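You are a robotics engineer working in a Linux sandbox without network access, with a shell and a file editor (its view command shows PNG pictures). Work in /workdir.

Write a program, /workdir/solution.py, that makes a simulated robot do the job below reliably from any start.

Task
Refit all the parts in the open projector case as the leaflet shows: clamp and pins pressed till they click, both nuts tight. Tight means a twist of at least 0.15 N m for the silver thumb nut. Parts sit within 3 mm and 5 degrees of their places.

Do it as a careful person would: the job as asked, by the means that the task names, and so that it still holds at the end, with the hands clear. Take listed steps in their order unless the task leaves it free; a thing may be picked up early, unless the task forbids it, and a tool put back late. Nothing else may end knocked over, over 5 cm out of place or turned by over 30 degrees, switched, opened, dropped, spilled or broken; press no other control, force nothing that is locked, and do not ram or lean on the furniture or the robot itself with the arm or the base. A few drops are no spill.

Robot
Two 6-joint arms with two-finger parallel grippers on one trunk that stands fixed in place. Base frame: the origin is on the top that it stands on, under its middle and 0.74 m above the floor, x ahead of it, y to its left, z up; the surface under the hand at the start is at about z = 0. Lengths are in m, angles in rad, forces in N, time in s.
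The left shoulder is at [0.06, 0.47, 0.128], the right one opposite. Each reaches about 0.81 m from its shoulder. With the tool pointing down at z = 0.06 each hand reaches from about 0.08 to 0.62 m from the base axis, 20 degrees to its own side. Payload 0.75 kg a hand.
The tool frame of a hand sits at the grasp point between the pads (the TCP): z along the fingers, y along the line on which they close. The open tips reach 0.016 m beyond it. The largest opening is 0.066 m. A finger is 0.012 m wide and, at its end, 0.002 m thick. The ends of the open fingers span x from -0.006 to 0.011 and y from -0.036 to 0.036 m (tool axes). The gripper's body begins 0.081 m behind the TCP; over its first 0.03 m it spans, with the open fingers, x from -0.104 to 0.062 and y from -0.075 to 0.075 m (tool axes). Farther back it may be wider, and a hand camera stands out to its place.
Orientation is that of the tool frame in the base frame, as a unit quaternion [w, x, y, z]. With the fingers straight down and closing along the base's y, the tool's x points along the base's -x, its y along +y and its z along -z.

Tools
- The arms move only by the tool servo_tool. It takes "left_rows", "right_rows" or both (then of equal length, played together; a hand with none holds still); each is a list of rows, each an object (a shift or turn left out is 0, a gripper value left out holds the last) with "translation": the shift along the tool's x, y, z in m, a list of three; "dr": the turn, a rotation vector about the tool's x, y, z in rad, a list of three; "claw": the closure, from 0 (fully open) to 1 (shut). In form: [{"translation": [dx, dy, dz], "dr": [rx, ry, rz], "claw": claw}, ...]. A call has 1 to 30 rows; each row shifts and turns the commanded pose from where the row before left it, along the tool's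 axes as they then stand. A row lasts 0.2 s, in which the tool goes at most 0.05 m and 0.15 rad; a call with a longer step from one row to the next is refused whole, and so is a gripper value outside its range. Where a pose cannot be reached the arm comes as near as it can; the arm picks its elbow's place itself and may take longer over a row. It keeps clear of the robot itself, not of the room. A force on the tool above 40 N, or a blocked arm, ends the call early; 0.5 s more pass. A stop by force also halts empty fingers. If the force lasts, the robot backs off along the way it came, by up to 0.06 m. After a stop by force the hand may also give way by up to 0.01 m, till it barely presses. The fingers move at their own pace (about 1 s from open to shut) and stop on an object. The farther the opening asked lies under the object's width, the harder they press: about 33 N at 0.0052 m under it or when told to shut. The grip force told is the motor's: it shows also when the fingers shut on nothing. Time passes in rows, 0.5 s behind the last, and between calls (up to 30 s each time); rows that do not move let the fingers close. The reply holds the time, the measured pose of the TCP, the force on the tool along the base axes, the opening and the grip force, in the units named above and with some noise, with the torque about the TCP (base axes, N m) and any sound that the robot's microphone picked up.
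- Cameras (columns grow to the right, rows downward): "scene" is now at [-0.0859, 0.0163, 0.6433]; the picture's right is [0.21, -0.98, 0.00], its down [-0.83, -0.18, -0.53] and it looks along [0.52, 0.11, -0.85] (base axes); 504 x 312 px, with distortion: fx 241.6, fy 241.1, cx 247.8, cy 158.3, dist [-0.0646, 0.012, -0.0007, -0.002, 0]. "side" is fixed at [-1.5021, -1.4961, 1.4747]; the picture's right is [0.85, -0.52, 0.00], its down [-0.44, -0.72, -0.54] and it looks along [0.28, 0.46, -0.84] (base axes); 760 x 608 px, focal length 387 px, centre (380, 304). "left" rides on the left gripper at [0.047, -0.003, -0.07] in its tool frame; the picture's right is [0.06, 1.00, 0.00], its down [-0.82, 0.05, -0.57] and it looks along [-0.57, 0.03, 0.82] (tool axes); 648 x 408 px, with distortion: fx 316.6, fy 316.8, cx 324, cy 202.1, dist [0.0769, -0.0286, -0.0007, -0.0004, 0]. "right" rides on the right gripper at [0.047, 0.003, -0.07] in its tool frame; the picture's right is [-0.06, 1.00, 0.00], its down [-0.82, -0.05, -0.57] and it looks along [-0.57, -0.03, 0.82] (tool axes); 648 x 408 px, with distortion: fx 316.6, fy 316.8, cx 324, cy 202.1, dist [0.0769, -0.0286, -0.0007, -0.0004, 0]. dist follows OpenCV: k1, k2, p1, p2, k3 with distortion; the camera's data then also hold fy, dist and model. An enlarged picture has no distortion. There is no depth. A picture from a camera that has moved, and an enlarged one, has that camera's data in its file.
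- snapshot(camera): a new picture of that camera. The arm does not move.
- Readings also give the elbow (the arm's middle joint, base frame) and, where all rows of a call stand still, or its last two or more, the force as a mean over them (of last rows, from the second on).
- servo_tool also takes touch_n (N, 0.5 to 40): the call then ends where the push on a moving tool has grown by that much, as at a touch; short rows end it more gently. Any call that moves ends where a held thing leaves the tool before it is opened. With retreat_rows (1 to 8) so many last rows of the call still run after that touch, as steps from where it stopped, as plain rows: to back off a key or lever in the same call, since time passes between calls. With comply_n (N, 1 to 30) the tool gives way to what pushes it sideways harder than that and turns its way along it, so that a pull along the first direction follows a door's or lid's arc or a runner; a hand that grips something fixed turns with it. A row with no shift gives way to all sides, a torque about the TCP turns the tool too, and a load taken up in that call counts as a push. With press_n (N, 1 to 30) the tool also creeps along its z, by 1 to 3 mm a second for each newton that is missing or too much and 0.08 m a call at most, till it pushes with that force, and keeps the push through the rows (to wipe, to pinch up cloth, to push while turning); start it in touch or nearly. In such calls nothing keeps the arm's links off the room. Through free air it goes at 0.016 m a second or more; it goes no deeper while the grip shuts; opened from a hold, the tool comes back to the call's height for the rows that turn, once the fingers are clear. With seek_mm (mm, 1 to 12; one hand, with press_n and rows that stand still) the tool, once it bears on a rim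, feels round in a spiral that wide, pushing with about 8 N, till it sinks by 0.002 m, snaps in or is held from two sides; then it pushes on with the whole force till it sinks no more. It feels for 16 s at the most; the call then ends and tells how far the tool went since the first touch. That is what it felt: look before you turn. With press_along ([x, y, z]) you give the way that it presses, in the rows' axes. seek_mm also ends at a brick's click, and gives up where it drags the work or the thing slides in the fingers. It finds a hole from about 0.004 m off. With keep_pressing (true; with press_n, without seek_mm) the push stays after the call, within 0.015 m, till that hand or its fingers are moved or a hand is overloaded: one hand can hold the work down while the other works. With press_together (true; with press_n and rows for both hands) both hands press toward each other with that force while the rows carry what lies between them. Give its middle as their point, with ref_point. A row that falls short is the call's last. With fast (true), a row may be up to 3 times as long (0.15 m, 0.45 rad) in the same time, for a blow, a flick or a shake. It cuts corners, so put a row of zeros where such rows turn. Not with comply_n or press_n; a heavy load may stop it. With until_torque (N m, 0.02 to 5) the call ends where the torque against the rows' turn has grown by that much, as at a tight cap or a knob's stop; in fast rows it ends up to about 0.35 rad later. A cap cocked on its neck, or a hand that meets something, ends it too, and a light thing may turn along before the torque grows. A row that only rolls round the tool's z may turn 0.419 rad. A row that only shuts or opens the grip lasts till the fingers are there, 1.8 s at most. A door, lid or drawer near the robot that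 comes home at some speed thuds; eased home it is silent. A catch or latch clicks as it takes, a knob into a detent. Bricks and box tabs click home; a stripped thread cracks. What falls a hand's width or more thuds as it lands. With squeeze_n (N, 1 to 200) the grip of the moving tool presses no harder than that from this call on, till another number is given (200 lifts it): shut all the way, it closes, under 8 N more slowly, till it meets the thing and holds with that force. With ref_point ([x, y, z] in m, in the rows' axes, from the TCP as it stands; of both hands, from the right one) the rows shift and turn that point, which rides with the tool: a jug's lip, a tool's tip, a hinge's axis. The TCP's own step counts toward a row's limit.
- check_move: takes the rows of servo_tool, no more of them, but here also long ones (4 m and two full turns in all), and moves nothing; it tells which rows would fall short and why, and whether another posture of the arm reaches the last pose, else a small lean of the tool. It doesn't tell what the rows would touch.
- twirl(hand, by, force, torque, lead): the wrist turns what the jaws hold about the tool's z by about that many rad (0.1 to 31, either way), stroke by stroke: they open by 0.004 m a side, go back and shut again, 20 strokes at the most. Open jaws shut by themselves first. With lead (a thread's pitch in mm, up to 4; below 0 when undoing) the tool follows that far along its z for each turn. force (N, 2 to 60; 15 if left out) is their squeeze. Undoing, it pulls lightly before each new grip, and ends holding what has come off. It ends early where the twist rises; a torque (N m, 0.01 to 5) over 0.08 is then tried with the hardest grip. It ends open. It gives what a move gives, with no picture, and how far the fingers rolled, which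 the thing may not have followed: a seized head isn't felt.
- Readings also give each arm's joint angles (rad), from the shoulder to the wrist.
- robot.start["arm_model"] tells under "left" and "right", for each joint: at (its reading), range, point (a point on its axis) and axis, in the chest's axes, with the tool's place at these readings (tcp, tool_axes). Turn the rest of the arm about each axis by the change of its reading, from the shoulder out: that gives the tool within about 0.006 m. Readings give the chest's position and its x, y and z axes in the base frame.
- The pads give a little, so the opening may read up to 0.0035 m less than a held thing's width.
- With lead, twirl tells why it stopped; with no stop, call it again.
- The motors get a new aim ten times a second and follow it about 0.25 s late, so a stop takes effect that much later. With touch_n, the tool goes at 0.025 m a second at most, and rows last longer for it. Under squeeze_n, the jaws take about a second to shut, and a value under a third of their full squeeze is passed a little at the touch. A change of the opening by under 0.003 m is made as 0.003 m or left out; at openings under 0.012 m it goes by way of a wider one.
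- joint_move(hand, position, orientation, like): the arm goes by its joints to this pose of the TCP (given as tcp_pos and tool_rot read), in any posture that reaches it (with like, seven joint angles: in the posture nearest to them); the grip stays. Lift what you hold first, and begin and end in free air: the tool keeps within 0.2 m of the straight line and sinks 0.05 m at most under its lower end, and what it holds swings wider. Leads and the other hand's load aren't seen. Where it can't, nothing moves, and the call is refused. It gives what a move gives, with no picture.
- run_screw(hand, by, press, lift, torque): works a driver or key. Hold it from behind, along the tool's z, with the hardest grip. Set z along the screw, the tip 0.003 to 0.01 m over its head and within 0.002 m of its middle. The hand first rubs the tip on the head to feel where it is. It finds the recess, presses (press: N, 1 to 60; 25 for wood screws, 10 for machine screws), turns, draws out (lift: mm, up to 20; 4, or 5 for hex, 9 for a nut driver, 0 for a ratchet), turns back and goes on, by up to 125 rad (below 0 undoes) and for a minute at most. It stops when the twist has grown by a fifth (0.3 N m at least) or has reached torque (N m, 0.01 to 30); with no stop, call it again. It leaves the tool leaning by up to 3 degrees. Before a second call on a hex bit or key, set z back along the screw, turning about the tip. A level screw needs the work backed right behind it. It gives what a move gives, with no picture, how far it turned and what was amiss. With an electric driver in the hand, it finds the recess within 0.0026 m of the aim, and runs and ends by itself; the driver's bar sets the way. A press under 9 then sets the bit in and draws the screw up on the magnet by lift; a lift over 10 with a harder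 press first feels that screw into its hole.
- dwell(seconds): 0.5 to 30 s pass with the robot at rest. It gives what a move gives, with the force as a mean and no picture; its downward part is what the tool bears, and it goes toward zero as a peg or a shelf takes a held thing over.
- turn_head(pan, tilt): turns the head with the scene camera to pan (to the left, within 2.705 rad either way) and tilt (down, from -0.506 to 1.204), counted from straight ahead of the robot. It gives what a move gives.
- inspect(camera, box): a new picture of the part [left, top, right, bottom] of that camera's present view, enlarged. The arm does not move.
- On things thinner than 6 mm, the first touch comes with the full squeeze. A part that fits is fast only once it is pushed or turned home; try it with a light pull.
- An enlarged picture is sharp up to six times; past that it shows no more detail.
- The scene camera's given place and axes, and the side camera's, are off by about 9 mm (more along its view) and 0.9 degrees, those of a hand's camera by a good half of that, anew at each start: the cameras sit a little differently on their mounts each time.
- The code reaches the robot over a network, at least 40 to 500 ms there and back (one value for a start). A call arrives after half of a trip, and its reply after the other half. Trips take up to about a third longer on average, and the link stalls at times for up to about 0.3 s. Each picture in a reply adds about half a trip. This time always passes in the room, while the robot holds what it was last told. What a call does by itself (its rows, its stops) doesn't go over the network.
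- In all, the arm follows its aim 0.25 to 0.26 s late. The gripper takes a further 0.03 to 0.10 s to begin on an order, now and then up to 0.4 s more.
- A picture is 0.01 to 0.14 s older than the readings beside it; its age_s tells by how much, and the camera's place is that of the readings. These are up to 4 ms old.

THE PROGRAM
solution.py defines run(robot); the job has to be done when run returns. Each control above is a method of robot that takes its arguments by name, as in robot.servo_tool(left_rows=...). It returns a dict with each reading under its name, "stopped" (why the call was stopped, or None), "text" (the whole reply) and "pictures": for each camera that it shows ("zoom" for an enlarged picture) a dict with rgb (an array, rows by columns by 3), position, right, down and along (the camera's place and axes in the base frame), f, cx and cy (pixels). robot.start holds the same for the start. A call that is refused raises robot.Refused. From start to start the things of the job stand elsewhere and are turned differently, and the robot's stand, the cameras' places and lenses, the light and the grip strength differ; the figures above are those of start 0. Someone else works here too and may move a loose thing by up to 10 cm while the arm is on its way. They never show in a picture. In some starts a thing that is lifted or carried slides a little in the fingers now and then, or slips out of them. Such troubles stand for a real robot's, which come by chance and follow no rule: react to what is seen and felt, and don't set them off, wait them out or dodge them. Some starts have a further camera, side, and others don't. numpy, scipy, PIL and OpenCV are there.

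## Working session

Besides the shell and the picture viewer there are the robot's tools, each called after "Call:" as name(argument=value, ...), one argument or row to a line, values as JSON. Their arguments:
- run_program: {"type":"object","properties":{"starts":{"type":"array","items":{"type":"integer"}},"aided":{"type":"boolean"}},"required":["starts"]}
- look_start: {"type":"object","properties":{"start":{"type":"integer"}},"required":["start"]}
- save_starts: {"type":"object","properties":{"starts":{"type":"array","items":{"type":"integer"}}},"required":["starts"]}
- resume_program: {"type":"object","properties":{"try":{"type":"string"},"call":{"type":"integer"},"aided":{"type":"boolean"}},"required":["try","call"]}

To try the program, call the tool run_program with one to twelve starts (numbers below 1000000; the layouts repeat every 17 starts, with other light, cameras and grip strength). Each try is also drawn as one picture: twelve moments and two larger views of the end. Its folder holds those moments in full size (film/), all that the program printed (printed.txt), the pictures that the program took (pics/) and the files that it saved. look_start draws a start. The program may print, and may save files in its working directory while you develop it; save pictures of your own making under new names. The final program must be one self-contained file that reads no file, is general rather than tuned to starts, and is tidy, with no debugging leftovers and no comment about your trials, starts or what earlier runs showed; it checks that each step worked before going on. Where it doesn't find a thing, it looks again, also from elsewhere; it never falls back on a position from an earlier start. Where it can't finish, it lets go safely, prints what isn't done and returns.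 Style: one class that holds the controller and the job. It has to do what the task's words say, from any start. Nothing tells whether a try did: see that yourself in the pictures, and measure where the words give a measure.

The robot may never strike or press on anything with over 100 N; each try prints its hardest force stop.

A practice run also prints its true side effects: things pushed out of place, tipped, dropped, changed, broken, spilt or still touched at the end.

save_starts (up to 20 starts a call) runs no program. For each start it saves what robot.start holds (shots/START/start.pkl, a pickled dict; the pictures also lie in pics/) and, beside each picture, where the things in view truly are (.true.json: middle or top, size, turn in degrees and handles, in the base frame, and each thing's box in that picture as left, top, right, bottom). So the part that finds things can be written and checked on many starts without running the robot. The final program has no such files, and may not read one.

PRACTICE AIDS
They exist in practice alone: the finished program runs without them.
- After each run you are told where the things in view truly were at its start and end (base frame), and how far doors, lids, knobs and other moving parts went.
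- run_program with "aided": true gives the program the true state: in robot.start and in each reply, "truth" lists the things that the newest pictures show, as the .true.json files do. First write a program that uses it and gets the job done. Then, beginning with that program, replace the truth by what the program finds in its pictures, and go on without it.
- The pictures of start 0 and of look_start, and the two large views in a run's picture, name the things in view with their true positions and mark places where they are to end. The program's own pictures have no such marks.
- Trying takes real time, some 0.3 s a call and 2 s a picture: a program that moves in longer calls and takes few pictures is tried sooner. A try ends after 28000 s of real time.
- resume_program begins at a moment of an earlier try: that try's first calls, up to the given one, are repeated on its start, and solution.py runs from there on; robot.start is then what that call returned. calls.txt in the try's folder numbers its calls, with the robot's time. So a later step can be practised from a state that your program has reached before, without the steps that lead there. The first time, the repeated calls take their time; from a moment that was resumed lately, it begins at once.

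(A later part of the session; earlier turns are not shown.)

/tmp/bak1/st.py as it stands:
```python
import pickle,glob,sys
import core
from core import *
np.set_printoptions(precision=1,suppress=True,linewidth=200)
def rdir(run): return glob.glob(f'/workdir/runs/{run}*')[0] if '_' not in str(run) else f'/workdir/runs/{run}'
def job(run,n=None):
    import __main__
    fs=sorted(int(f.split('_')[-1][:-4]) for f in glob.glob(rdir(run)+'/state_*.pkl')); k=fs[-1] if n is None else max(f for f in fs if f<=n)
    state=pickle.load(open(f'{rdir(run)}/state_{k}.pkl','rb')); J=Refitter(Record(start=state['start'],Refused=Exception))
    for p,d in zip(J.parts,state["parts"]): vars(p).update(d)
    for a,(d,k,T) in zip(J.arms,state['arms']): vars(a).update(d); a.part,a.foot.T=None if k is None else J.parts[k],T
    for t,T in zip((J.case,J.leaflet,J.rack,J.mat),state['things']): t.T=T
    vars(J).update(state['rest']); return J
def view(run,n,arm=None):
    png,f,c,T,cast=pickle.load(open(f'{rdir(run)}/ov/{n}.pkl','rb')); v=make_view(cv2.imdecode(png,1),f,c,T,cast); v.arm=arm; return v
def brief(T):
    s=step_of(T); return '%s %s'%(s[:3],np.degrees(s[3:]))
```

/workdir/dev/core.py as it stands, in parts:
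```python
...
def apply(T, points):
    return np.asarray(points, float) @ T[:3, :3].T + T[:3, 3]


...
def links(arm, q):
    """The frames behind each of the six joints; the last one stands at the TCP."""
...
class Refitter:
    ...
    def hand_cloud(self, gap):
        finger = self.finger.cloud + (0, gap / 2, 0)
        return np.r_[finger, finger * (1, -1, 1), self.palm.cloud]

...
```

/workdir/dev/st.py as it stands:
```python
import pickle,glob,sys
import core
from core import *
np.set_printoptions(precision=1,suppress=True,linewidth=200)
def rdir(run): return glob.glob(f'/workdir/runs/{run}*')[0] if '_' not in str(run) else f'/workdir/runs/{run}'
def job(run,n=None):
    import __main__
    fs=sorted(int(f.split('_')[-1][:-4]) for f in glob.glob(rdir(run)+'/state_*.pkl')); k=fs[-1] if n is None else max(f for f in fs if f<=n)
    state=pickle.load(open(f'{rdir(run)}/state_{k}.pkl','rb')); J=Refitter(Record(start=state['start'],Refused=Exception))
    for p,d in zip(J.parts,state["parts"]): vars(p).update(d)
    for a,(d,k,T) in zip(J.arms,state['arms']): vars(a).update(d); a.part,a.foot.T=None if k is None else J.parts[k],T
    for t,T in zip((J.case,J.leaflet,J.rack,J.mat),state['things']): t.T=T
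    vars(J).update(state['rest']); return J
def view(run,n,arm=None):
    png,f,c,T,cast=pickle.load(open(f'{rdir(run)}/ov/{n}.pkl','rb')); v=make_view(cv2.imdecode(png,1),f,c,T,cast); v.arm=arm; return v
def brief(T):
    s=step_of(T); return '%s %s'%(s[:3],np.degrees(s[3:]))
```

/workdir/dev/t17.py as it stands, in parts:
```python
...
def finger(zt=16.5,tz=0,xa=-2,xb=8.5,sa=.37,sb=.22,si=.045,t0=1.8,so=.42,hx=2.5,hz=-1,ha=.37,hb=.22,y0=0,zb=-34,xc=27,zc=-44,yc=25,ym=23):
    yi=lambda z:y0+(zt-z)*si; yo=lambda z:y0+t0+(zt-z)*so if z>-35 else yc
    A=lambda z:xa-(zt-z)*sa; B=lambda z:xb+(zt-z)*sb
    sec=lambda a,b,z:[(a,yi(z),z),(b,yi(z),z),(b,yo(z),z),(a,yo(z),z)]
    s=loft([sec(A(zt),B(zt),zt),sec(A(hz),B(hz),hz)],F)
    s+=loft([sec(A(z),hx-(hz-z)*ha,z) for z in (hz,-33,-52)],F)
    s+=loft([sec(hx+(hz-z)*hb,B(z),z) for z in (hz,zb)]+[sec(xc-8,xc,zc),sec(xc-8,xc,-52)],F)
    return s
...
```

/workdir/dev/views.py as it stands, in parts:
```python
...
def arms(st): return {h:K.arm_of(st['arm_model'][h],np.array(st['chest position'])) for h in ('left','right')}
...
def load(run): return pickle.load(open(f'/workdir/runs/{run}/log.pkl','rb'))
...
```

```bash
cd /workdir/dev; sed -n 290,545p job4.py; cat e4.txt; cat make.py; cat ed.py
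```

```text
    def screw_down(self, part, step):
        """Runs a nut that sits on its stud down the thread, stroke by stroke, and tightens it well over
        the need. If that is in doubt, or comes sooner than the thread lets expect, a second grip has to show it too."""
        arm, limit, tight = step.arm, 0.1, 0
        self.open_to(arm, step.gap + 2)
        if np.linalg.norm(self.miss(arm, step.T)) > 30:
            self.park(self.other(arm))
            self.travel(arm, self.reach(arm, shift(0, 0, step.lift) @ step.T, margin=0))
        for stroke in range(20):
            if not tight:
                self.grip_nut(part, step)
                if stroke == 0:
                    self.bear_down(arm, tool_at(arm, arm.q), 0.5, TIP * Z)
                by = 2.7 - arm.q[5] * arm.signs[5]
                if not self.roll(arm, by, 0.2 if stroke < 6 else 0.1, until_torque=limit)['stopped']:
                    continue
            self.grip_nut(part, step)
            part.twist = self.tighten(arm)
            tight = tight + 1 + (stroke > 5 and part.twist > 0.25) if part.twist > 0.2 else 0
            limit += 0.02 * (not tight)
            if tight > 1:
                break
        part.done, part.pending = tight > 1, None if tight > 1 else step
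        self.let_go(arm, step.gap, shift(0, 0, step.lift) @ tool_at(arm, arm.q))
        if not part.done:
            raise Trouble(f'the {part.name} does not get tight')

    def grip_nut(self, part, step):
        """Turns the open hand back, centres it on a nut that sits on its stud, and shuts it."""
        arm, place = step.arm, self.case.T @ part.place

        def centred():
            upright = levelled(tool_at(arm, arm.q) @ DOWN, 0) @ DOWN
            return pose(upright[:3, :3], np.r_[part.T[:2, 3], place[2, 3] + TIP[2] + 10])

        def on_stud():
            part.T = shift(*part.T[:2, 3], place[2, 3] + 3)
            return self.look_at(arm, part, 3, 1.5) and np.linalg.norm((part.T - place)[:2, 3]) < 10

        self.open_to(arm, step.gap + 2)
        miss = self.miss(arm, centred(), TIP * Z)
        if np.hypot(*miss[:2]) > 3.5 and miss[2] > -12:
            self.settle(arm, centred(), 2, TIP * Z)
        self.roll(arm, -2.7 - arm.q[5] * arm.signs[5], 0.41)
        if not on_stud():
            part.T = place
        self.settle(arm, centred(), 0.8, TIP * Z)
        self.relax(arm)
        self.servo(arm, [{'claw': 1.0}])
        if not 20 < arm.gap < 28:
            self.let_go(arm, step.gap + 10, shift(0, 0, step.lift) @ tool_at(arm, arm.q))
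            if not on_stud():
                self.forget(part)
            raise Trouble(f'the fingers did not get the {part.name}')

    def tighten(self, arm):
        """Turns a nut on slowly while it stays between the pads. Gives the twist that it has borne."""
        start, gap, twists, most = tool_at(arm, arm.q), arm.gap, [0.0] * 2, 0.0
        while len(twists) < 32 and most < 0.25 and arm.gap > gap - 0.8 \
                and np.linalg.norm(self.miss(arm, start, TIP * Z)) < 2.5:
            twists.append(self.roll(arm, 0.022, 0.03)[f'{arm.hand}_moment'] @ -tool_at(arm, arm.q)[:3, 2])
            most = max(most, np.mean(twists[-3:]))
        return most

    def check_place(self, arm, part):
        """Makes sure, with the hand's camera and the scene camera, that a part sits in its place."""
        case = self.sight_case(self.hand_view(arm))
        case, model = self.case.T if case is None else case, part.kind.model
        corners = apply(part.T, model.corners)
        views = [self.hand_view(arm, corners), self.scene_view(corners)]
        views[0].T, views[0].doubt, views[1].doubt = self.case.T @ inverse(case) @ views[0].T, 0.5, 0.6
        unders = [self.drawing(view, [part]) for view in views]

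        def refined(start, mm, degrees, reaches):
            covariance = upright_spread(start, mm, degrees, model.middle)
            return fit(views, model, start, covariance, reaches, unders, rough=0.25)

        firm = refined(part.T, (0.5, 0.5, 0.3), 1, (8, 5, 4))
        fits = [refined(shift(0, 0, up) @ part.T, 3, 6, (24, 14, 8, 5, 4)) for up in (4, part.kind.entry)]
        fits = [found for found in fits if (apply(found.T, model.middle) - apply(part.T, model.middle))[2] > 1]
        loose = max(fits + [refined(part.T, (3, 3, 0.3), (1, 1, 6), (24, 14, 8, 5, 4))], key=lambda f: f.score)
        found = loose if loose.score > firm.score + 0.04 else firm
        off = np.linalg.norm(apply(found.T, model.middle) - apply(part.T, model.middle))
        lean = np.degrees(np.arccos(np.clip(found.T[:3, 2] @ part.T[:3, 2], -1, 1)))
        tilt = lean if part.kind.round else angle(found.T, part.T)
        if found.score < 0.35:
            self.forget(part)
        elif off > 2.7 or tilt > 4.5:
            part.T, part.done = found.T, False

    # ------------------------------------------------------------ looking again

    def track_case(self, view):
        """Follows the case, and the parts in it, if it has been moved."""
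        fitted = [part for part in self.parts if part.done or part.pending]
        found = judge(view, self.case.model, self.case.T, spread((3, 3, 0.1), (0.02, 0.02, 1)),
                      self.drawing(view, [self.case]), (10, 5, 3))
        if found.score < 0.45:
            under = self.drawing(view, [self.case, *fitted])
            near = np.linalg.norm(ground_of(view) - self.case.T[:3, 3], axis=-1) < 300
            found = max([found] + find_board(view, self.case.model, FLOOR, near, under), key=lambda f: f.score)
        move = levelled(found.T, FLOOR) @ inverse(self.case.T)
        corners = apply(self.case.T, self.case.model.corners)
        if found.score > 0.4 and np.abs(apply(move, corners) - corners).max() > 1.0:
            for thing in (self.case, *fitted):
                thing.T = move @ thing.T

    def look_round(self, wanted):
        """Checks all that the scene camera sees, and searches ever harder till the wanted parts are found."""
        for arm in self.arms:
            self.park(arm)
        view = self.whole_view()
        self.track_case(view)
        for part in self.parts:
            if part.T is not None and not part.done and not part.pending:
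                model = part.kind.model
                found = judge(view, model, part.T, spread(2, 3), self.drawing(view, [part]), (6, 4, 3))
                moved_by = np.linalg.norm(apply(found.T, model.middle) - apply(part.T, model.middle))
                if found.share > 0.5 and (found.quality < 0.3 or moved_by > 2.5):
                    self.forget(part)

        def missing():
            for part, twin in itertools.combinations(self.parts, 2):
                if part.kind is twin.kind and part.T is None and not twin.done:
                    part.T, twin.T = twin.T, None
            return any(part.T is None for part in wanted)

        self.find_parts(view, self.parts, 2)
        for arm in self.arms:
            for q in self.lookouts(arm, view) if missing() else ():
                self.travel(arm, q)
                self.find_parts(self.hand_view(arm), self.parts, 2)
                if not missing():
                    break
            self.park(arm)
        if missing():
            self.phantoms.clear()
            self.find_parts(view, wanted, 3)
        self.mark_strange(view)

    def lookouts(self, arm, overview):
        """Joint readings from which a hand's camera sees its side of the table, first what the scene camera misses."""
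        grid = np.array(list(itertools.product(range(40, 760, 30), range(-440, 720, 30), [5])), float)
        grid = grid[self.on_table(grid, 20) & (grid[:, 1] * np.sign(arm.shoulder[1]) > -60)]
        drawn, uv = self.drawing(overview), pixels(overview, grid)
        u, v = np.clip(uv, 0, overview.size - 1).astype(int).T
        worth = 1 + 8.0 * ((drawn.face[v, u] > 0) | (np.abs(uv - np.c_[u, v]).max(1) > 1))
        points, options = self.obstacles(arm=self.other(arm)), []
        for _ in range(3000):
            q = self.viewpoint(arm, grid[self.random.integers(len(grid))], (240, 340), 40)
            if q is not None and len(options) < 80 and self.room(arm, q, arm.gap, points, 50) >= 50:
                p = apply(inverse(tool_at(arm, q) @ mount_of(arm)), grid)
                framed = (np.abs(p[:, 0]) < 0.8 * p[:, 2]) & (np.abs(p[:, 1] + 0.3 * p[:, 2]) < 0.26 * p[:, 2])
                options.append((q, framed & (np.linalg.norm(p, axis=1) < 430)))
        for _ in range(min(10, len(options))):
            q, seen = max(options, key=lambda option: worth[option[1]].sum())
            worth[seen] *= 0.15
            yield q

    # ------------------------------------------------------------ the job

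    def get_ready(self):
        for arm in self.arms[::-1]:
            if tool_at(arm, arm.q)[2, 3] < 190:
                self.slide(arm, shift(0, 0, 200 - tool_at(arm, arm.q)[2, 3]) @ tool_at(arm, arm.q), 30)
            self.park(arm)
        if self.case.T is None:
            self.survey()
        for arm in self.arms[::-1]:
            self.calibrate_arm(arm)
        if any(part.T is None for part in self.parts):
            self.look_round(self.parts)
        return True

    def regroup(self):
        """After a trouble: notes a lost part, and takes the hands out of tight places."""
        for arm in self.arms:
            self.servo(arm, [{}])
            arm.mishaps += 1
            if arm.part and not self.holds(arm):
                part, arm.part = arm.part, None
                if self.other(arm).part is not part:
                    self.forget(part)
            T, points = tool_at(arm, arm.q), self.obstacles(arm=self.other(arm))
            if self.room(arm, arm.q, arm.gap, points, 10, load=True) < 10:
                ways = [shift(0, 0, 45) @ T] + ([] if arm.part else [T @ shift(0, 0, -45)])
                ways = [(self.room(arm, q, arm.gap, points, 30, load=True), k) for k, way in enumerate(ways)
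                        for q in [self.reach(arm, way, arm.q, 0)] if q is not None]
                if ways:
                    self.slide(arm, T @ shift(0, 0, -45) if max(ways)[1] else shift(0, 0, 45) @ T, 8, early=1)

    def advance(self, part):
        """Takes the next step with a part."""
        if part.done:
            return True
        if part.T is None:
            self.look_round([part])
        if part.T is None:
            raise Trouble(f'the {part.name} is not to be found')
        self.track_case(self.scene_view(apply(self.case.T, self.case.model.corners)))
        step = part.pending or self.plan(part)
        if step is None:
            self.doubt(part, part.quality < 0.5)
            raise Trouble(f'there is no way to bring the {part.name} to its place')
        step.action(part, step)
        return part.done

    def withdraw(self):
        """Puts down what the hands still hold, and takes them out of the way."""
        for arm in self.arms:
            step = arm.part and self.shedding(arm, self.obstacles([arm.part]))
            if step:
                self.put_down(arm.part, step)
        for arm in self.arms:
            self.park(arm)
        return True

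    def persist(self, action, patience):
        """Repeats an action till it tells that it is done. Tells whether it came to that."""
        troubled = False
        for _ in range(3 * patience):
            try:
                if troubled:
                    self.regroup()
                troubled = False
                if action():
                    return True
            except (Trouble, ValueError, self.robot.Refused) as trouble:
                self.complain(trouble)
                troubled, patience = True, patience - 1
                if not patience:
                    break
        return False

    def complain(self, trouble):
        print(f'Trouble: {trouble}.')

    def work(self):
        if self.persist(self.get_ready, 3):
            for part in self.parts:
                if not self.persist(partial(self.advance, part), 8):
                    break
        self.persist(self.withdraw, 3)
        undone = [part.name for part in self.parts if not part.done]
        if undone:
            print(f'Not fitted: {", ".join(undone)}.')
        else:
            twists = ' and '.join(f'{part.twist:.2f}' for part in self.parts if part.kind.fixing == 'thread')
            print(f'All parts are fitted. The clamp and the pins have clicked; the nuts bore {twists} N m.')


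def run(robot):
    Refitter(robot).work()


RESUME = None


def rows_to(arm, poses):
    rows, a = [], arm.command
    for b in poses:
        s = step_of(inverse(a) @ b)
        rows.append({'translation': (s[:3] / 1000).tolist(), 'dr': s[3:].tolist()})
        a = b
    return rows


def main(job):
    arm = job.arms[0]
    job.slide(arm, shift(330, 420, 260) @ DOWN, 30)
    job.regain_track(arm)
    out = []
    q0 = np.array([0.27, -0.31, 2.5, 0.39, 1.4, 0.61])
    T = links(arm, q0)[5]
    goal = joints_for(arm, T @ shift(0, 0, 55), q0)
    qs = [goal]
    rng = np.random.default_rng(0)
    points = np.concatenate([apply(t.T, t.cloud) for t in job.fixtures] + [job.trunk]).astype(np.float32)
    while len(qs) < 500:
        r, a, z = rng.uniform(105, 240), rng.uniform(-100, 40), rng.uniform(15, 130)
        P = shift(*arm.shoulder[:2], z) @ turn('z', a) @ shift(r, 0, 0) @ turn('z', rng.uniform(0, 360)) @ turn('y', rng.uniform(0, 55)) @ turn('z', rng.uniform(0, 360)) @ DOWN
        q = job.reach(arm, P)
        if q is not None and job.room(arm, q, 40, points, 3) > 1.5:
            qs.append(q)
        path = [links(arm, arm.q + (q - arm.q) * s)[5] for s in np.linspace(0, 1, 13)[1:]]
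        try:
            r = job.robot.real.check_move(left_rows=rows_to(arm, path))
        except job.robot.Refused as e:
            r = {'text': 'REFUSED ' + str(e)}
        out.append((q, r['text']))
        if k == 0:
            print({k: v for k, v in r.items() if k != 'pictures'})
    pickle.dump((out, job.robot.start['arm_model'], job.robot.start['chest position']), open('checks.pkl', 'wb'))
import re,sys
HEAD='''"""Refits the parts of an open projector case with two arms, going by the cameras alone."""
import heapq
import itertools
from contextlib import suppress
from functools import partial
from types import SimpleNamespace as Record

import cv2
import numpy as np
from scipy.spatial import ConvexHull, cKDTree
from scipy.spatial.transform import Rotation
'''
def source():
    out=HEAD
    for f in 'geom vision kin scenery parts detect job1 job2 job3 job4'.split():
        s=re.sub(r'^(from \S+ import .*|import \S+)\n','',open(f'/workdir/dev/{f}.py').read(),flags=re.M).strip('\n')
        out+=('\n' if s.startswith('    ') else '\n\n')+s+'\n'
    return out
if __name__=='__main__':
    s=source(); open('/workdir/dev/core.py','w').write(s)
    if len(sys.argv)>1: open('/workdir/solution.py','w').write(s if sys.argv[1]=='final' else s.replace('            part.T, part.done = found.T, False\n','            part.T, part.done = found.T, False\n        return found.score, off, tilt\n').replace('inverse(tool) @ found.T, found.T\n','inverse(tool) @ found.T, found.T\n        return found.score\n')+'\n\n'+open('/workdir/dev/trace.txt').read()+open(f'/workdir/dev/{sys.argv[1]}.txt').read())
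    print(len(s.splitlines()),'lines')
def sub(f,*pairs):
    s=open('/workdir/dev/'+f).read()
    for a,b in zip(pairs[::2],pairs[1::2]):
        assert s.count(a)==1,(f,s.count(a),a[:60]); s=s.replace(a,b)
    open('/workdir/dev/'+f,'w').write(s)
def between(f,a,b,new):
    s=open('/workdir/dev/'+f).read(); i=s.index(a); j=s.index(b,i+1) if b else len(s); open('/workdir/dev/'+f,'w').write(s[:i]+new+s[j:])
```

```bash
cd /workdir/dev; cat trace.txt; cat e1.txt; ls ../runs 2>/dev/null | tail -5; ls ..; cat sum.sh tr.sh
```

```text
# ================================================================ development wrapper
import pickle, time, traceback, os
np.set_printoptions(precision=1, suppress=True, linewidth=200)
LOG = open('trace.txt', 'w', buffering=1)
JOINTS = open('joints.txt', 'w', buffering=1)
os.makedirs('ov', exist_ok=True)


class Proxy:
    def __init__(self, robot, start, n):
        self.real, self.start, self.n, self.Refused, self.truth, self.t = robot, start, n, robot.Refused, {}, 0

    def __getattr__(self, name):
        def call(**kw):
            try:
                r = getattr(self.real, name)(**kw)
            except self.Refused as e:
                say('REFUSED', name, str(e)[:200])
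                raise
            finally:
                self.n += 1
            self.t = r.get('time_s', self.t)
            for t in r.get('truth', []):
                self.truth[t['name']] = t
            if name != 'inspect':
                self.last = r
                rows = kw.get('left_rows') or kw.get('right_rows')
                hand = kw.get('hand') or ('left' if 'left_rows' in kw else 'right')
                rest = {k: v for k, v in kw.items() if k not in ('left_rows', 'right_rows', 'position', 'orientation', 'hand', 'like')}
                words = [l for l in r['text'].splitlines() if l.split(':')[0] not in r and l.strip()]
                if hand + '_tcp_pos' in r:
                    say('  .', name[:5], hand[0], len(rows) if rows else '', rest or '', np.array(r[hand + '_tcp_pos']) * 1000, 'F', np.array(r[hand + '_ft_force']), 'Mz %.2f' % r[hand + '_moment'][2] if 'until_torque' in kw or abs(r[hand + '_moment'][2]) > .08 else '',
                        'gap %.1f' % (r[hand + '_finger_gap'] * 1000), 'g', r[hand + '_gripper_force'], r['stopped'] or '', ' | '.join(words)[:400],
                        {k: v for k, v in r.items() if 'sound' in k or 'heard' in k} or '')
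            return r
        return call


def say(*a):
    print(P.n, '%.0f' % P.t, *[x for x in a if not (isinstance(x, str) and x == '')], file=LOG)


def brief(T):
    s = step_of(T)
    return '%s %s' % (s[:3], np.degrees(s[3:]))


def picture(view, shown, tag):
    im = (255 * (view.rgb / 255.) ** 0.7).astype(np.uint8)
    for (model, T, under), col in zip(shown, ((0, 255, 0), (255, 0, 255), (0, 200, 255))):
        for u in outline(view, model, T, under, gap=4).uv:
            x, y = np.round(u).astype(int)
            im[y:y + 2, x:x + 2] = col
    cv2.putText(im, tag, (4, 20), 0, 0.7, (255, 255, 0), 2)
    cv2.imwrite(f'ov/{tag}.jpg', im[:, :, ::-1], [1, 88])


ARM = 'command errors covariance sightings sag sense adrift hold q gap width grip'.split()


class Traced(Refitter):
    def dump(self, tag):
        state = dict(start=self.robot.start, n=P.n, parts=[{k: v for k, v in vars(p).items() if k not in ('kind', 'place', 'name', 'pending')} for p in self.parts],
                     arms=[({k: v for k, v in vars(a).items() if k not in ('part', 'limbs', 'foot')}, a.part and self.parts.index(a.part), a.foot.T) for a in self.arms],
                     things=[t.T for t in (self.case, self.leaflet, self.rack, self.mat)],
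                     rest={k: getattr(self, k) for k in ('walls', 'strange', 'scene', 'casts', 'phantoms') if k != 'phantoms'})
        pickle.dump(state, open(f'state_{P.n}.pkl', 'wb'))
        say('STATE', tag, *[np.round(a.friction / FRICTION, 1) for a in self.arms])

    def restore(self, state):
        for p, d in zip(self.parts, state['parts']):
            vars(p).update(d)
        for a, (d, k, T) in zip(self.arms, state['arms']):
            vars(a).update(d)
            a.command = d['command']
            a.part, a.foot.T = None if k is None else self.parts[k], T
        for t, T in zip((self.case, self.leaflet, self.rack, self.mat), state['things']):
            t.T = T
        vars(self).update(state['rest'])

    def snap(self, *a):
        view = super().snap(*a)
        self.seen = getattr(self, 'seen', [])[-3:] + [view]
        pickle.dump((cv2.imencode('.png', view.rgb)[1], view.f, view.centre, view.T, view.cast), open(f'ov/{P.n}.pkl', 'wb'))
        return view

    def plan(self, part):
        self.dump(part.name)
        t = time.time()
        step = super().plan(part)
        say('PLAN', part.name, step and (step.action.__name__, step.arm.hand, 'cost %.1f' % getattr(step, 'cost', 0), 'tilt %.0f' % np.degrees(np.arccos(min(1, -step.T[2, 2]))), 'gap', getattr(step, 'gap', 0)), '%.0fs' % (time.time() - t))
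        return step

    def sight_case(self, view):
        before = view.T
        case = super().sight_case(view)
        say('case', view.arm.hand[0], 'None' if case is None else 'cam moved %s rest %s' % (brief(inverse(before) @ view.T), brief(inverse(self.case.T) @ case)))
        picture(view, [(self.case.model, self.case.T if case is None else case, self.drawing(view, [self.case]))], f'{P.n}case')
        return case

    def sight_fingers(self, arm):
        ok = super().sight_fingers(arm)
        say('fingers', arm.hand[0], ok, arm.errors[6:9], np.degrees(arm.errors[9:12]))
        view = self.seen[-1]
        view.T = mount_of(arm)
        picture(view, [(m, T, None) for m, T in self.fingers(np.eye(4), 60)], f'{P.n}fingers')
        return ok

    def look_at(self, arm, part, *a):
        before = part.T
        found = super().look_at(arm, part, *a)
        say('look', part.name, found, '%.2f' % part.quality, brief(inverse(before) @ part.T))
        view = self.seen[-1]
        picture(view, [(part.kind.model, part.T, self.drawing(view, [part]))], f'{P.n}look')
        return found

    def look_at_load(self, arm, *a):
        before, part = arm.hold, arm.part
        found = super().look_at_load(arm, *a)
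        say('load %.2f' % found, brief(inverse(shift(*TIP)) @ arm.hold @ inverse(before) @ shift(*TIP)))
        for k, view in enumerate(self.seen[-2:]):
            picture(view, [(part.kind.model, part.T, self.drawing(view, [part]))], f'{P.n}load{k}')
        return found

    def check_place(self, arm, part):
        r = super().check_place(arm, part)
        say('PLACED', part.name, part.done, np.round(r, 2).tolist(), self.true_miss(part))
        for k, view in enumerate(self.seen[-2:]):
            if part.T is not None:
                picture(view, [(part.kind.model, part.T, self.drawing(view, [part]))], f'{P.n}place{k}')

    def fit_in(self, part, step):
        super().fit_in(part, step)
        if part.done and part.kind.fixing:
            say('PLACED', part.name, True, [1, 0, 0])

    def screw_down(self, part, step):
        super().screw_down(part, step)
        say('PLACED', part.name, True, [1, 0, 0])

    def true_miss(self, part):
        return ''

    def complain(self, trouble):
        say('TROUBLE', trouble)

    def track_case(self, view):
        before = self.case.T
        super().track_case(view)
        if before is not self.case.T:
            say('CASE MOVED', brief(inverse(before) @ self.case.T))

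    def look_round(self, wanted):
        say('LOOK ROUND, missing', [p.name for p in self.parts if p.T is None])
        super().look_round(wanted)
        say('LOOKED ROUND, missing', [p.name for p in self.parts if p.T is None])

    def whole_view(self):
        view = super().whole_view()
        pickle.dump((cv2.imencode('.png', view.rgb)[1], view.f, view.centre, view.T, view.cast), open(f'ov/{P.n}.pkl', 'wb'))
        return view

    def run_through(self, arm, *a, **k):
        r = super().run_through(arm, *a, **k)
        if True:
            print(arm is self.arms[1], *joints_for(arm, arm.command, arm.q), *arm.q, *r[arm.hand + '_ft_force'], *r[arm.hand + '_moment'], file=JOINTS)
        return r

    def bear_down(self, arm, T, force, point):
        r = super().bear_down(arm, T, force, point)
        say('  bear', force, self.miss(arm, T, point))
        return r

    def slide(self, arm, T, *a, **k):
        reply = super().slide(arm, T, *a, **k)
        say('  miss', self.miss(arm, T), 'deg %.1f' % angle(T, tool_at(arm, arm.q)))
        return reply


def begin(robot, resume=None):
    global P
    if resume and robot.start['time_s'] > 1:
        states = [pickle.load(open(r, 'rb')) for r in resume.split()]
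        state = min(states, key=lambda s: sum(np.abs(np.array(robot.start[d['hand'] + '_joint angles'])[d['used']] - d['q']).sum() for d, _, _ in s['arms']))
        P = Proxy(robot, state['start'], state['n'])
        job = Traced(P)
        job.restore(state)
    else:
        P = Proxy(robot, robot.start, 0)
        job = Traced(P)
    return job


def run(robot):
    job = begin(robot, RESUME)
    try:
        main(job)
    except Exception:
        say(traceback.format_exc())
        print(traceback.format_exc()[-90:])
    job.dump('end')




RESUME = None


def main(job):
    if P.n:
        job.get_ready = lambda: True
    job.work()
    for arm in job.arms:
        say('ARM', arm.hand, np.degrees(arm.errors[:6]), arm.errors[6:9], np.degrees(arm.errors[9:12]), arm.errors[12:15], np.degrees(arm.errors[15:]))
036_start2012
036_start2016
038_start2016
039_start2016
fake
dev
pics
runs
shots
solution.py
start0
v
#!/bin/bash
# short account of a run: one line a part
for d in /workdir/runs/$1*; do echo "== $(basename $d)"; python - $d/trace.txt <<'PY'
import sys,re
line=''; odd=False
for l in open(sys.argv[1]):
    w=l.split()
    if len(w)<3: continue
    if w[2]=='PLAN':
        m=re.search(r"\('(\w+)', '(\w)",l); line+=' %s:%s'%(w[0],dict(pick_up='p',put_down='d',hand_over='h',fit_in='f',push_in='u').get(m[1],m[1])+m[2].upper() if m else 'NONE')
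    elif w[2]=='PLACED':
        m=re.search(r'PLACED (.*) (True|False) \[(.*)\]',l); sc,off,tilt=map(float,m[3].split(',')); ok=m[2]=='True'
        if odd or not ok or off>1.2 or tilt>2.5 or sc<.45 or len(sys.argv)>2: print(line,'->',m[1],'' if ok else 'NOT IN',m[3])
        line=''; odd=False
    elif w[2] in('TROUBLE','LOOK','LOOKED','CASE','REFUSED','NOTE') or 'Error' in l or 'Trouble:' in l: line+=' ['+' '.join(w[:1]+w[2:])[:110]+']'; odd=True
print(line,'| end',l.split()[:2])
PY
done
#!/bin/bash
# tr.sh RUN FROM TO : compact trace
awk -v a=$2 -v b=$3 '$1>=a && $1<=b' /workdir/runs/$1/trace.txt | grep -v "STATE" | sed 's/\. servo //; s/cam moved.*rest//; s/\[ */[/g; s/  */ /g; s/ g [0-9.]*//' | awk '{if($3=="miss"||$3=="bear"){$1="";$2="";sub(/deg.*/,"");printf " |%s", $0} else {$2=""; printf "\n%s", $0}}' | cut -c1-${4:-130}; echo
```

```bash
cd /workdir/dev; cat t74.py; cat kin.py | sed -n 1,140p; cat ends.py
```

```text
from st import *
from scipy.optimize import differential_evolution as de
out,_,_=pickle.load(open('/workdir/runs/039_start2016/checks.pkl','rb'))
J=job('038_start2016'); arm=J.arms[0]; arm.errors[:]=0; print(arm.shoulder)
R=np.load('/tmp/R.npy'); b=R[:,0]>0
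for t in (25,30,35,40,45,50):
    for pb in (0,20,30,40):
        m=(R[:,6]<t)|(R[:,2]<pb); print((t,pb),'missed',(b&~m).sum(),'lost',(~b&m).sum(),end=' | ')
    print()
Ts=np.array([shift(*-arm.shoulder*(1,1,0))@links(arm,q)[5] for q,t in out])
f=J.finger.model.corners+(0,33,0); f=np.r_[f,f*(1,-1,1)]
hand=np.r_[thinned(J.hand_cloud(66),10)]; P=hand@Ts[:,:3,:3].transpose(0,2,1)+Ts[:,None,:3,3]
def report(name,d):
    o=np.argsort(d); best=min(((b&(d>t)).sum()+(~b&(d<=t)).sum(),t) for t in d); t=d[b].max()
    print(name,'errors %d at %.1f;'%best,'all barred under %.1f costs %d free'%(t,(~b&(d<=t)).sum()),'; 95%% under %.1f costs %d'%(np.percentile(d[b],95),(~b&(d<=np.percentile(d[b],95))).sum()))
def cost(d):
    s=np.where(b,1,-1); return np.logaddexp(0,s*d/3).sum()
def box_d(v,P):
    e=np.maximum(np.stack([P[...,0]-v[0],np.abs(P[...,1])-v[1],P[...,2]-v[2]],-1),-1e9)
    return (np.linalg.norm(np.maximum(e,0),axis=-1)+np.minimum(e.max(-1),0)).min(1)-v[3]
def cyl_d(v,P):
    e=np.stack([np.hypot(P[...,0],P[...,1])-v[0],P[...,2]-v[1]],-1)
    return (np.linalg.norm(np.maximum(e,0),axis=-1)+np.minimum(e.max(-1),0)).min(1)-v[2]
for name,fn,bd in (('box',box_d,[(30,130),(30,130),(20,160),(0,50)]),('cyl',cyl_d,[(30,130),(20,160),(0,50)])):
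    r=de(lambda v:cost(fn(v,P)),bd,seed=0,maxiter=25,popsize=10,polish=False); print(name,r.x); report(name,fn(r.x,P))
from geom import *


# ---------------------------------------------------------------- the arms

def arm_of(description, chest):
    """An arm's axes with all joints at zero, from the robot's description of it."""
    used = [i for i, axis in enumerate(description['axis']) if np.any(axis)]
    points = (np.array(description['point'])[used] + chest) * 1000
    axes, angles = unit(np.array(description['axis'])[used]), np.array(description['at'])[used]
    tool = shift(*(np.array(description['tcp']) + chest) * 1000)
    for j in range(6):
        back = shift(*points[j]) @ pose(rotation_of(-axes[j] * angles[j])) @ shift(*-points[j])
        points[j + 1:], axes[j + 1:], tool = apply(back, points[j + 1:]), axes[j + 1:] @ back[:3, :3].T, back @ tool
    return Record(used=used, signs=np.round(axes.sum(1)), limits=np.array(description['range'])[used],
                  shoulder=points[1], upper=points[2] - points[1], fore=points[4, 2] - points[2, 2],
                  reach=tool[2, 3] - points[4, 2])


def links(arm, q):
    """The frames behind each of the six joints; the last one stands at the TCP."""
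    offsets = (arm.shoulder, (0, 0, 0), arm.upper, (0, 0, arm.fore), (0, 0, 0), (0, 0, arm.reach))
    T, frames = np.eye(4), []
    for offset, axis, value in zip(offsets, (2, 1, 1, 2, 1, 2), q * arm.signs):
        c, s, (i, j) = np.cos(value), np.sin(value), ((axis + 1) % 3, (axis + 2) % 3)
        joint = shift(*offset)
        joint[i, i], joint[i, j], joint[j, i], joint[j, j] = c, -s, s, c
        T = T @ joint
        frames.append(T)
    return frames


def jacobian(arm, q):
    """The tool's step, in its own frame, for a turn of each joint."""
    frames = links(arm, q)
    back = inverse(frames[5])
    return np.array([adjoint(back @ T)[:, 3 + axis] for T, axis in zip(frames, (2, 1, 1, 2, 1, 2))]).T * arm.signs


def joints_for(arm, T, near=None):
    """Joint angles, elbow up, for a tool pose: those next to `near`, else with the wrist unflipped.
    They may lie beyond the limits; None if the pose is out of reach."""
    x, y, z = T[:3, 3] - arm.reach * T[:3, 2] - arm.shoulder
    out, upper = np.hypot(x, y), np.hypot(*arm.upper[::2])
    bend = (out ** 2 + z ** 2 - upper ** 2 - arm.fore ** 2) / (2 * upper * arm.fore)
    if abs(bend) >= 1:
        return None
    bend, kink, waist = np.arccos(bend), np.arctan2(*arm.upper[::2]), np.arctan2(y, x)
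    lean = np.arctan2(out, z) - np.arctan2(arm.fore * np.sin(bend), upper + arm.fore * np.cos(bend))
    R = rotation_of((0, -lean - bend, 0)) @ rotation_of((0, 0, -waist)) @ T[:3, :3]
    q = np.array([waist, lean - kink, bend + kink, np.arctan2(R[1, 2], R[0, 2]), np.arccos(np.clip(R[2, 2], -1, 1)),
                  np.arctan2(R[2, 1], -R[2, 0])]) * arm.signs
    if near is None:
        return q
    options = [near + (p - near + np.pi) % (2 * np.pi) - np.pi
               for p in (q, q * (1, 1, 1, 1, -1, 1) + (0, 0, 0, np.pi, 0, np.pi))]
    return min(options, key=lambda p: np.abs(p - near).sum())


def gravity_loads(arm, q):
    """Rough torques of the arm's own weight about its joints, in N m."""
    frames = links(arm, q)
    masses = ((1, arm.upper * (0.3, 0, 0.7), 0.8), (2, (0, 0, 120), 0.7), (3, (0, 0, -30), 0.4),
              (5, (-5, 0, -110), 0.9))
    loads = np.zeros(6)
    for link, centre, mass in masses:
        place = apply(frames[link], centre)
        for j, axis in enumerate((2, 1, 1, 2, 1, 2)[:link + 1]):
            lever = place - frames[j][:3, 3]
            loads[j] += (lever[0] * frames[j][1, axis] - lever[1] * frames[j][0, axis]) * mass * 0.00981
    return loads * arm.signs


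# An arm's errors: offsets of its joints, its camera's mount, its base, and the joints' sag under its weight.
ERRORS = np.r_[np.radians([2.5] * 6), 4, 4, 9, np.radians([0.7] * 3), 15, 15, 2, np.radians([0.3, 0.3, 1.5]),
               np.radians([0.001, 0.1, 0.15, 0.4, 0.4, 0.001])]


def true_joints(arm, q):
    return q + arm.errors[:6] + arm.errors[18:] * gravity_loads(arm, q)


def tool_at(arm, q):
    """Where the tool truly is when the joints read q."""
    return nudge(arm.errors[12:18]) @ links(arm, true_joints(arm, q))[5]


def mount_of(arm):
    return arm.mount @ nudge(arm.errors[6:12])


def readings_for(arm, T, near=None):
    """What the joints read when the tool is truly at T; None if it is out of reach."""
    q = joints_for(arm, inverse(nudge(arm.errors[12:18])) @ T, near)
    return None if q is None else 2 * q - true_joints(arm, q)


def camera_slopes(arm, q):
    """The camera's pose, and its step for a change of each error. Without q: its pose on the tool."""
    mount, H = mount_of(arm), np.zeros((6, 24))
    H[:, 6:12] = np.eye(6)
    if q is None:
        return mount, H
    camera = tool_at(arm, q) @ mount
    H[:, :6], H[:, 12:18] = adjoint(inverse(mount)) @ jacobian(arm, true_joints(arm, q)), adjoint(inverse(camera))
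    H[:, 18:] = H[:, :6] * gravity_loads(arm, q)
    return camera, H


def calibrate(arm):
    """Fits an arm's errors to its sightings, each (joint readings, camera pose, covariance)."""
    for _ in range(3):
        information, pull = np.diag(ERRORS ** -2), -arm.errors / ERRORS ** 2
        for q, seen, covariance in arm.sightings:
            camera, H = camera_slopes(arm, q)
            miss, weight = step_of(inverse(camera) @ seen), np.linalg.inv(covariance)
            if len(arm.sightings) > 6:
                weight /= 1 + miss @ weight @ miss / 40
            information, pull = information + H.T @ weight @ H, pull + H.T @ weight @ miss
        arm.covariance = np.linalg.inv(information)
        arm.errors = arm.errors + arm.covariance @ pull
import sys,numpy as np
from scipy.optimize import least_squares
import core
P={p.name:p for p in core.catalogue()}
names=dict(blue='blue lens',red='red glass',green='green panel',yellow='yellow lens',mirror='mirror',filter='filter',fan='fan',power='power board',lamp='lamp block',funnel='funnel',barrel='lens barrel',cover='cover',main='main board',clamp='clamp')
H=dict(blue=34,red=34,green=34,yellow=34,mirror=34,power=34,filter=33,fan=33,lamp=33,funnel=32,barrel=35,main=37,sp=20,cover=70,clamp=39)
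for l in open(sys.argv[1]):
    n,rest=l.split(' ',1); it=[x.split() for x in rest.split(';')]; cx,cy,ca=map(float,it[0][1:])
    def errs(v):
        C=core.shift(v[0],v[1],0)@core.turn('z',v[2]); out=[]
        for w in it[1:]:
            x,y,z,a=map(float,w[1:]); ps=[P['first speaker'],P['second speaker']] if w[0]=='sp' else [P[names[w[0]]]]
            e=min((np.array([x,y])*1000-core.apply(C@p.place,p.kind.model.middle)[:2] for p in ps),key=np.linalg.norm)
            yaw=np.degrees(np.arctan2(ps[0].place[1,0],ps[0].place[0,0]))+v[2]+180*(w[0]=='power')
            per=360 if w[0] in('mirror','power','lamp','funnel','barrel') else 180
            out.append((w[0],e,z*1000-H[w[0]],0 if w[0]=='sp' else (a-yaw+per/2)%per-per/2))
        return out
    r=least_squares(lambda v:np.concatenate([o[1] for o in errs(v)]),[cx*1000,cy*1000,ca],bounds=([cx*1000-.5,cy*1000-.5,ca-.5],[cx*1000+.5,cy*1000+.5,ca+.5]))
    o=errs(r.x); w=max(o,key=lambda o:np.linalg.norm(o[1]))
    print(n,len(o),'listed; worst xy %.1f mm (%s), z %.0f mm, turn %.1f deg'%(np.linalg.norm(w[1]),w[0],max(abs(x[2]) for x in o),max(abs(x[3]) for x in o)))
```

```bash
cd /workdir/dev; cmp final_a.py ../solution.py && echo same; grep -n "def reach\|def settle\|def run_through" job2.py; ls ../runs/039_start2016; head -c 600 ../runs/039_start2016/printed.txt; python - <<'E'
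import pickle,collections,re
out,_,_=pickle.load(open('/workdir/runs/039_start2016/checks.pkl','rb'))
c=collections.Counter(re.sub(r'[-0-9.]+','#',t)[:300] for q,t in out)
for k,v in c.most_common(8): print(v,k)
E
```

```text
same
54:    def reach(self, arm, T, near=None, margin=0.1):
117:    def run_through(self, arm, path, free=True, **options):
228:    def settle(self, arm, T, tolerance, point=TIP, pace=7.0):
calls.txt
checks.pkl
film
film.png
joints.txt
ov
pics
printed.txt
solution.py
state_2.pkl
trace.txt
{'stopped': None, 'text': "left hand would fall short: row 11, 12 (row 11: the arm would meet the robot's body; short by 0.012 m and 0.035 rad; no clear posture reaches the last pose from here)", 'left hand would fall short': "row 11, 12 (row 11: the arm would meet the robot's body; short by 0.012 m and 0.035 rad; no clear posture reaches the last pose from here)", 'truth': [{'name': 'open projector case', 'centre': [0.324, 0.23, 0.038], 'size': [0.32, 0.236, 0.076], 'yaw': -92.0, 'tilt': 0, 'foot_top_z': [0.0, 0.076]}, {'name': 'blue fresnel lens', 'centre': [0.249, 0.514, 0.034], 'size': [0.411 every row is in reach
40 left hand would fall short: row # (row #: the arm would meet the robot's body; short by # m and # rad; no clear posture reaches the last pose from here; it does with the tool turned by [#, #, #] rad about the base axes)
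26 left hand would fall short: row #, # (row #: the arm would meet the robot's body; short by # m and # rad; no clear posture reaches the last pose from here)
20 left hand would fall short: row # (row #: the arm would meet the robot's body; short by # m and # rad; no clear posture reaches the last pose from here)
2 left hand would fall short: row #, # (row #: the arm would meet the robot's body; short by # m and # rad; no clear posture reaches the last pose from here; it does with the tool turned by [#, #, #] rad about the base axes)
1 left hand would fall short: row #, #, # (row #: the arm would meet the robot's body; short by # m and # rad; no clear posture reaches the last pose from here)
```

```bash
cd /workdir/dev; export OMP_NUM_THREADS=1 OPENBLAS_NUM_THREADS=1; cat > t75.py <<'E'
from st import *
out,_,_=pickle.load(open('/workdir/runs/039_start2016/checks.pkl','rb'))
J=job('038_start2016'); arm=J.arms[0]; arm.errors[:]=0
b=np.array(['no clear posture' in t for q,t in out])
f=J.finger.model.corners+(0,33,0); f=np.r_[f,f*(1,-1,1),J.palm.model.corners]
for name,pts in (('cloud',J.hand_cloud(66)),('corners',f)):
  print(name,len(pts))
  for r,h in ((130,110),(140,120),(150,130),(160,140),(170,150)):
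    m=[]
    for q,t in out:
        p=apply(links(arm,q)[5],pts); m.append(((np.linalg.norm((p-arm.shoulder)[:,:2],axis=1)<r)&(p[:,2]<h)).any())
    m=np.array(m); print(r,h,'barred',b.sum(),'missed',(b&~m).sum(),'asked',m.sum())
E
python t75.py; grep -n -A8 "def pole_shape" scenery.py
```

```text
cloud 5773
130 110 barred 89 missed 0 asked 254
140 120 barred 89 missed 0 asked 304
150 130 barred 89 missed 0 asked 346
160 140 barred 89 missed 0 asked 392
170 150 barred 89 missed 0 asked 434
corners 128
130 110 barred 89 missed 0 asked 245
140 120 barred 89 missed 0 asked 300
150 130 barred 89 missed 0 asked 338
160 140 barred 89 missed 0 asked 384
170 150 barred 89 missed 0 asked 431
201:def pole_shape():
202-    leaning = np.eye(4)
203-    leaning[0, 2] = -0.24
204-    return rod(54, 0, 24, DARK, sides=12) + moved(rod(24, 24, 540, DARK, sides=12), leaning)
```

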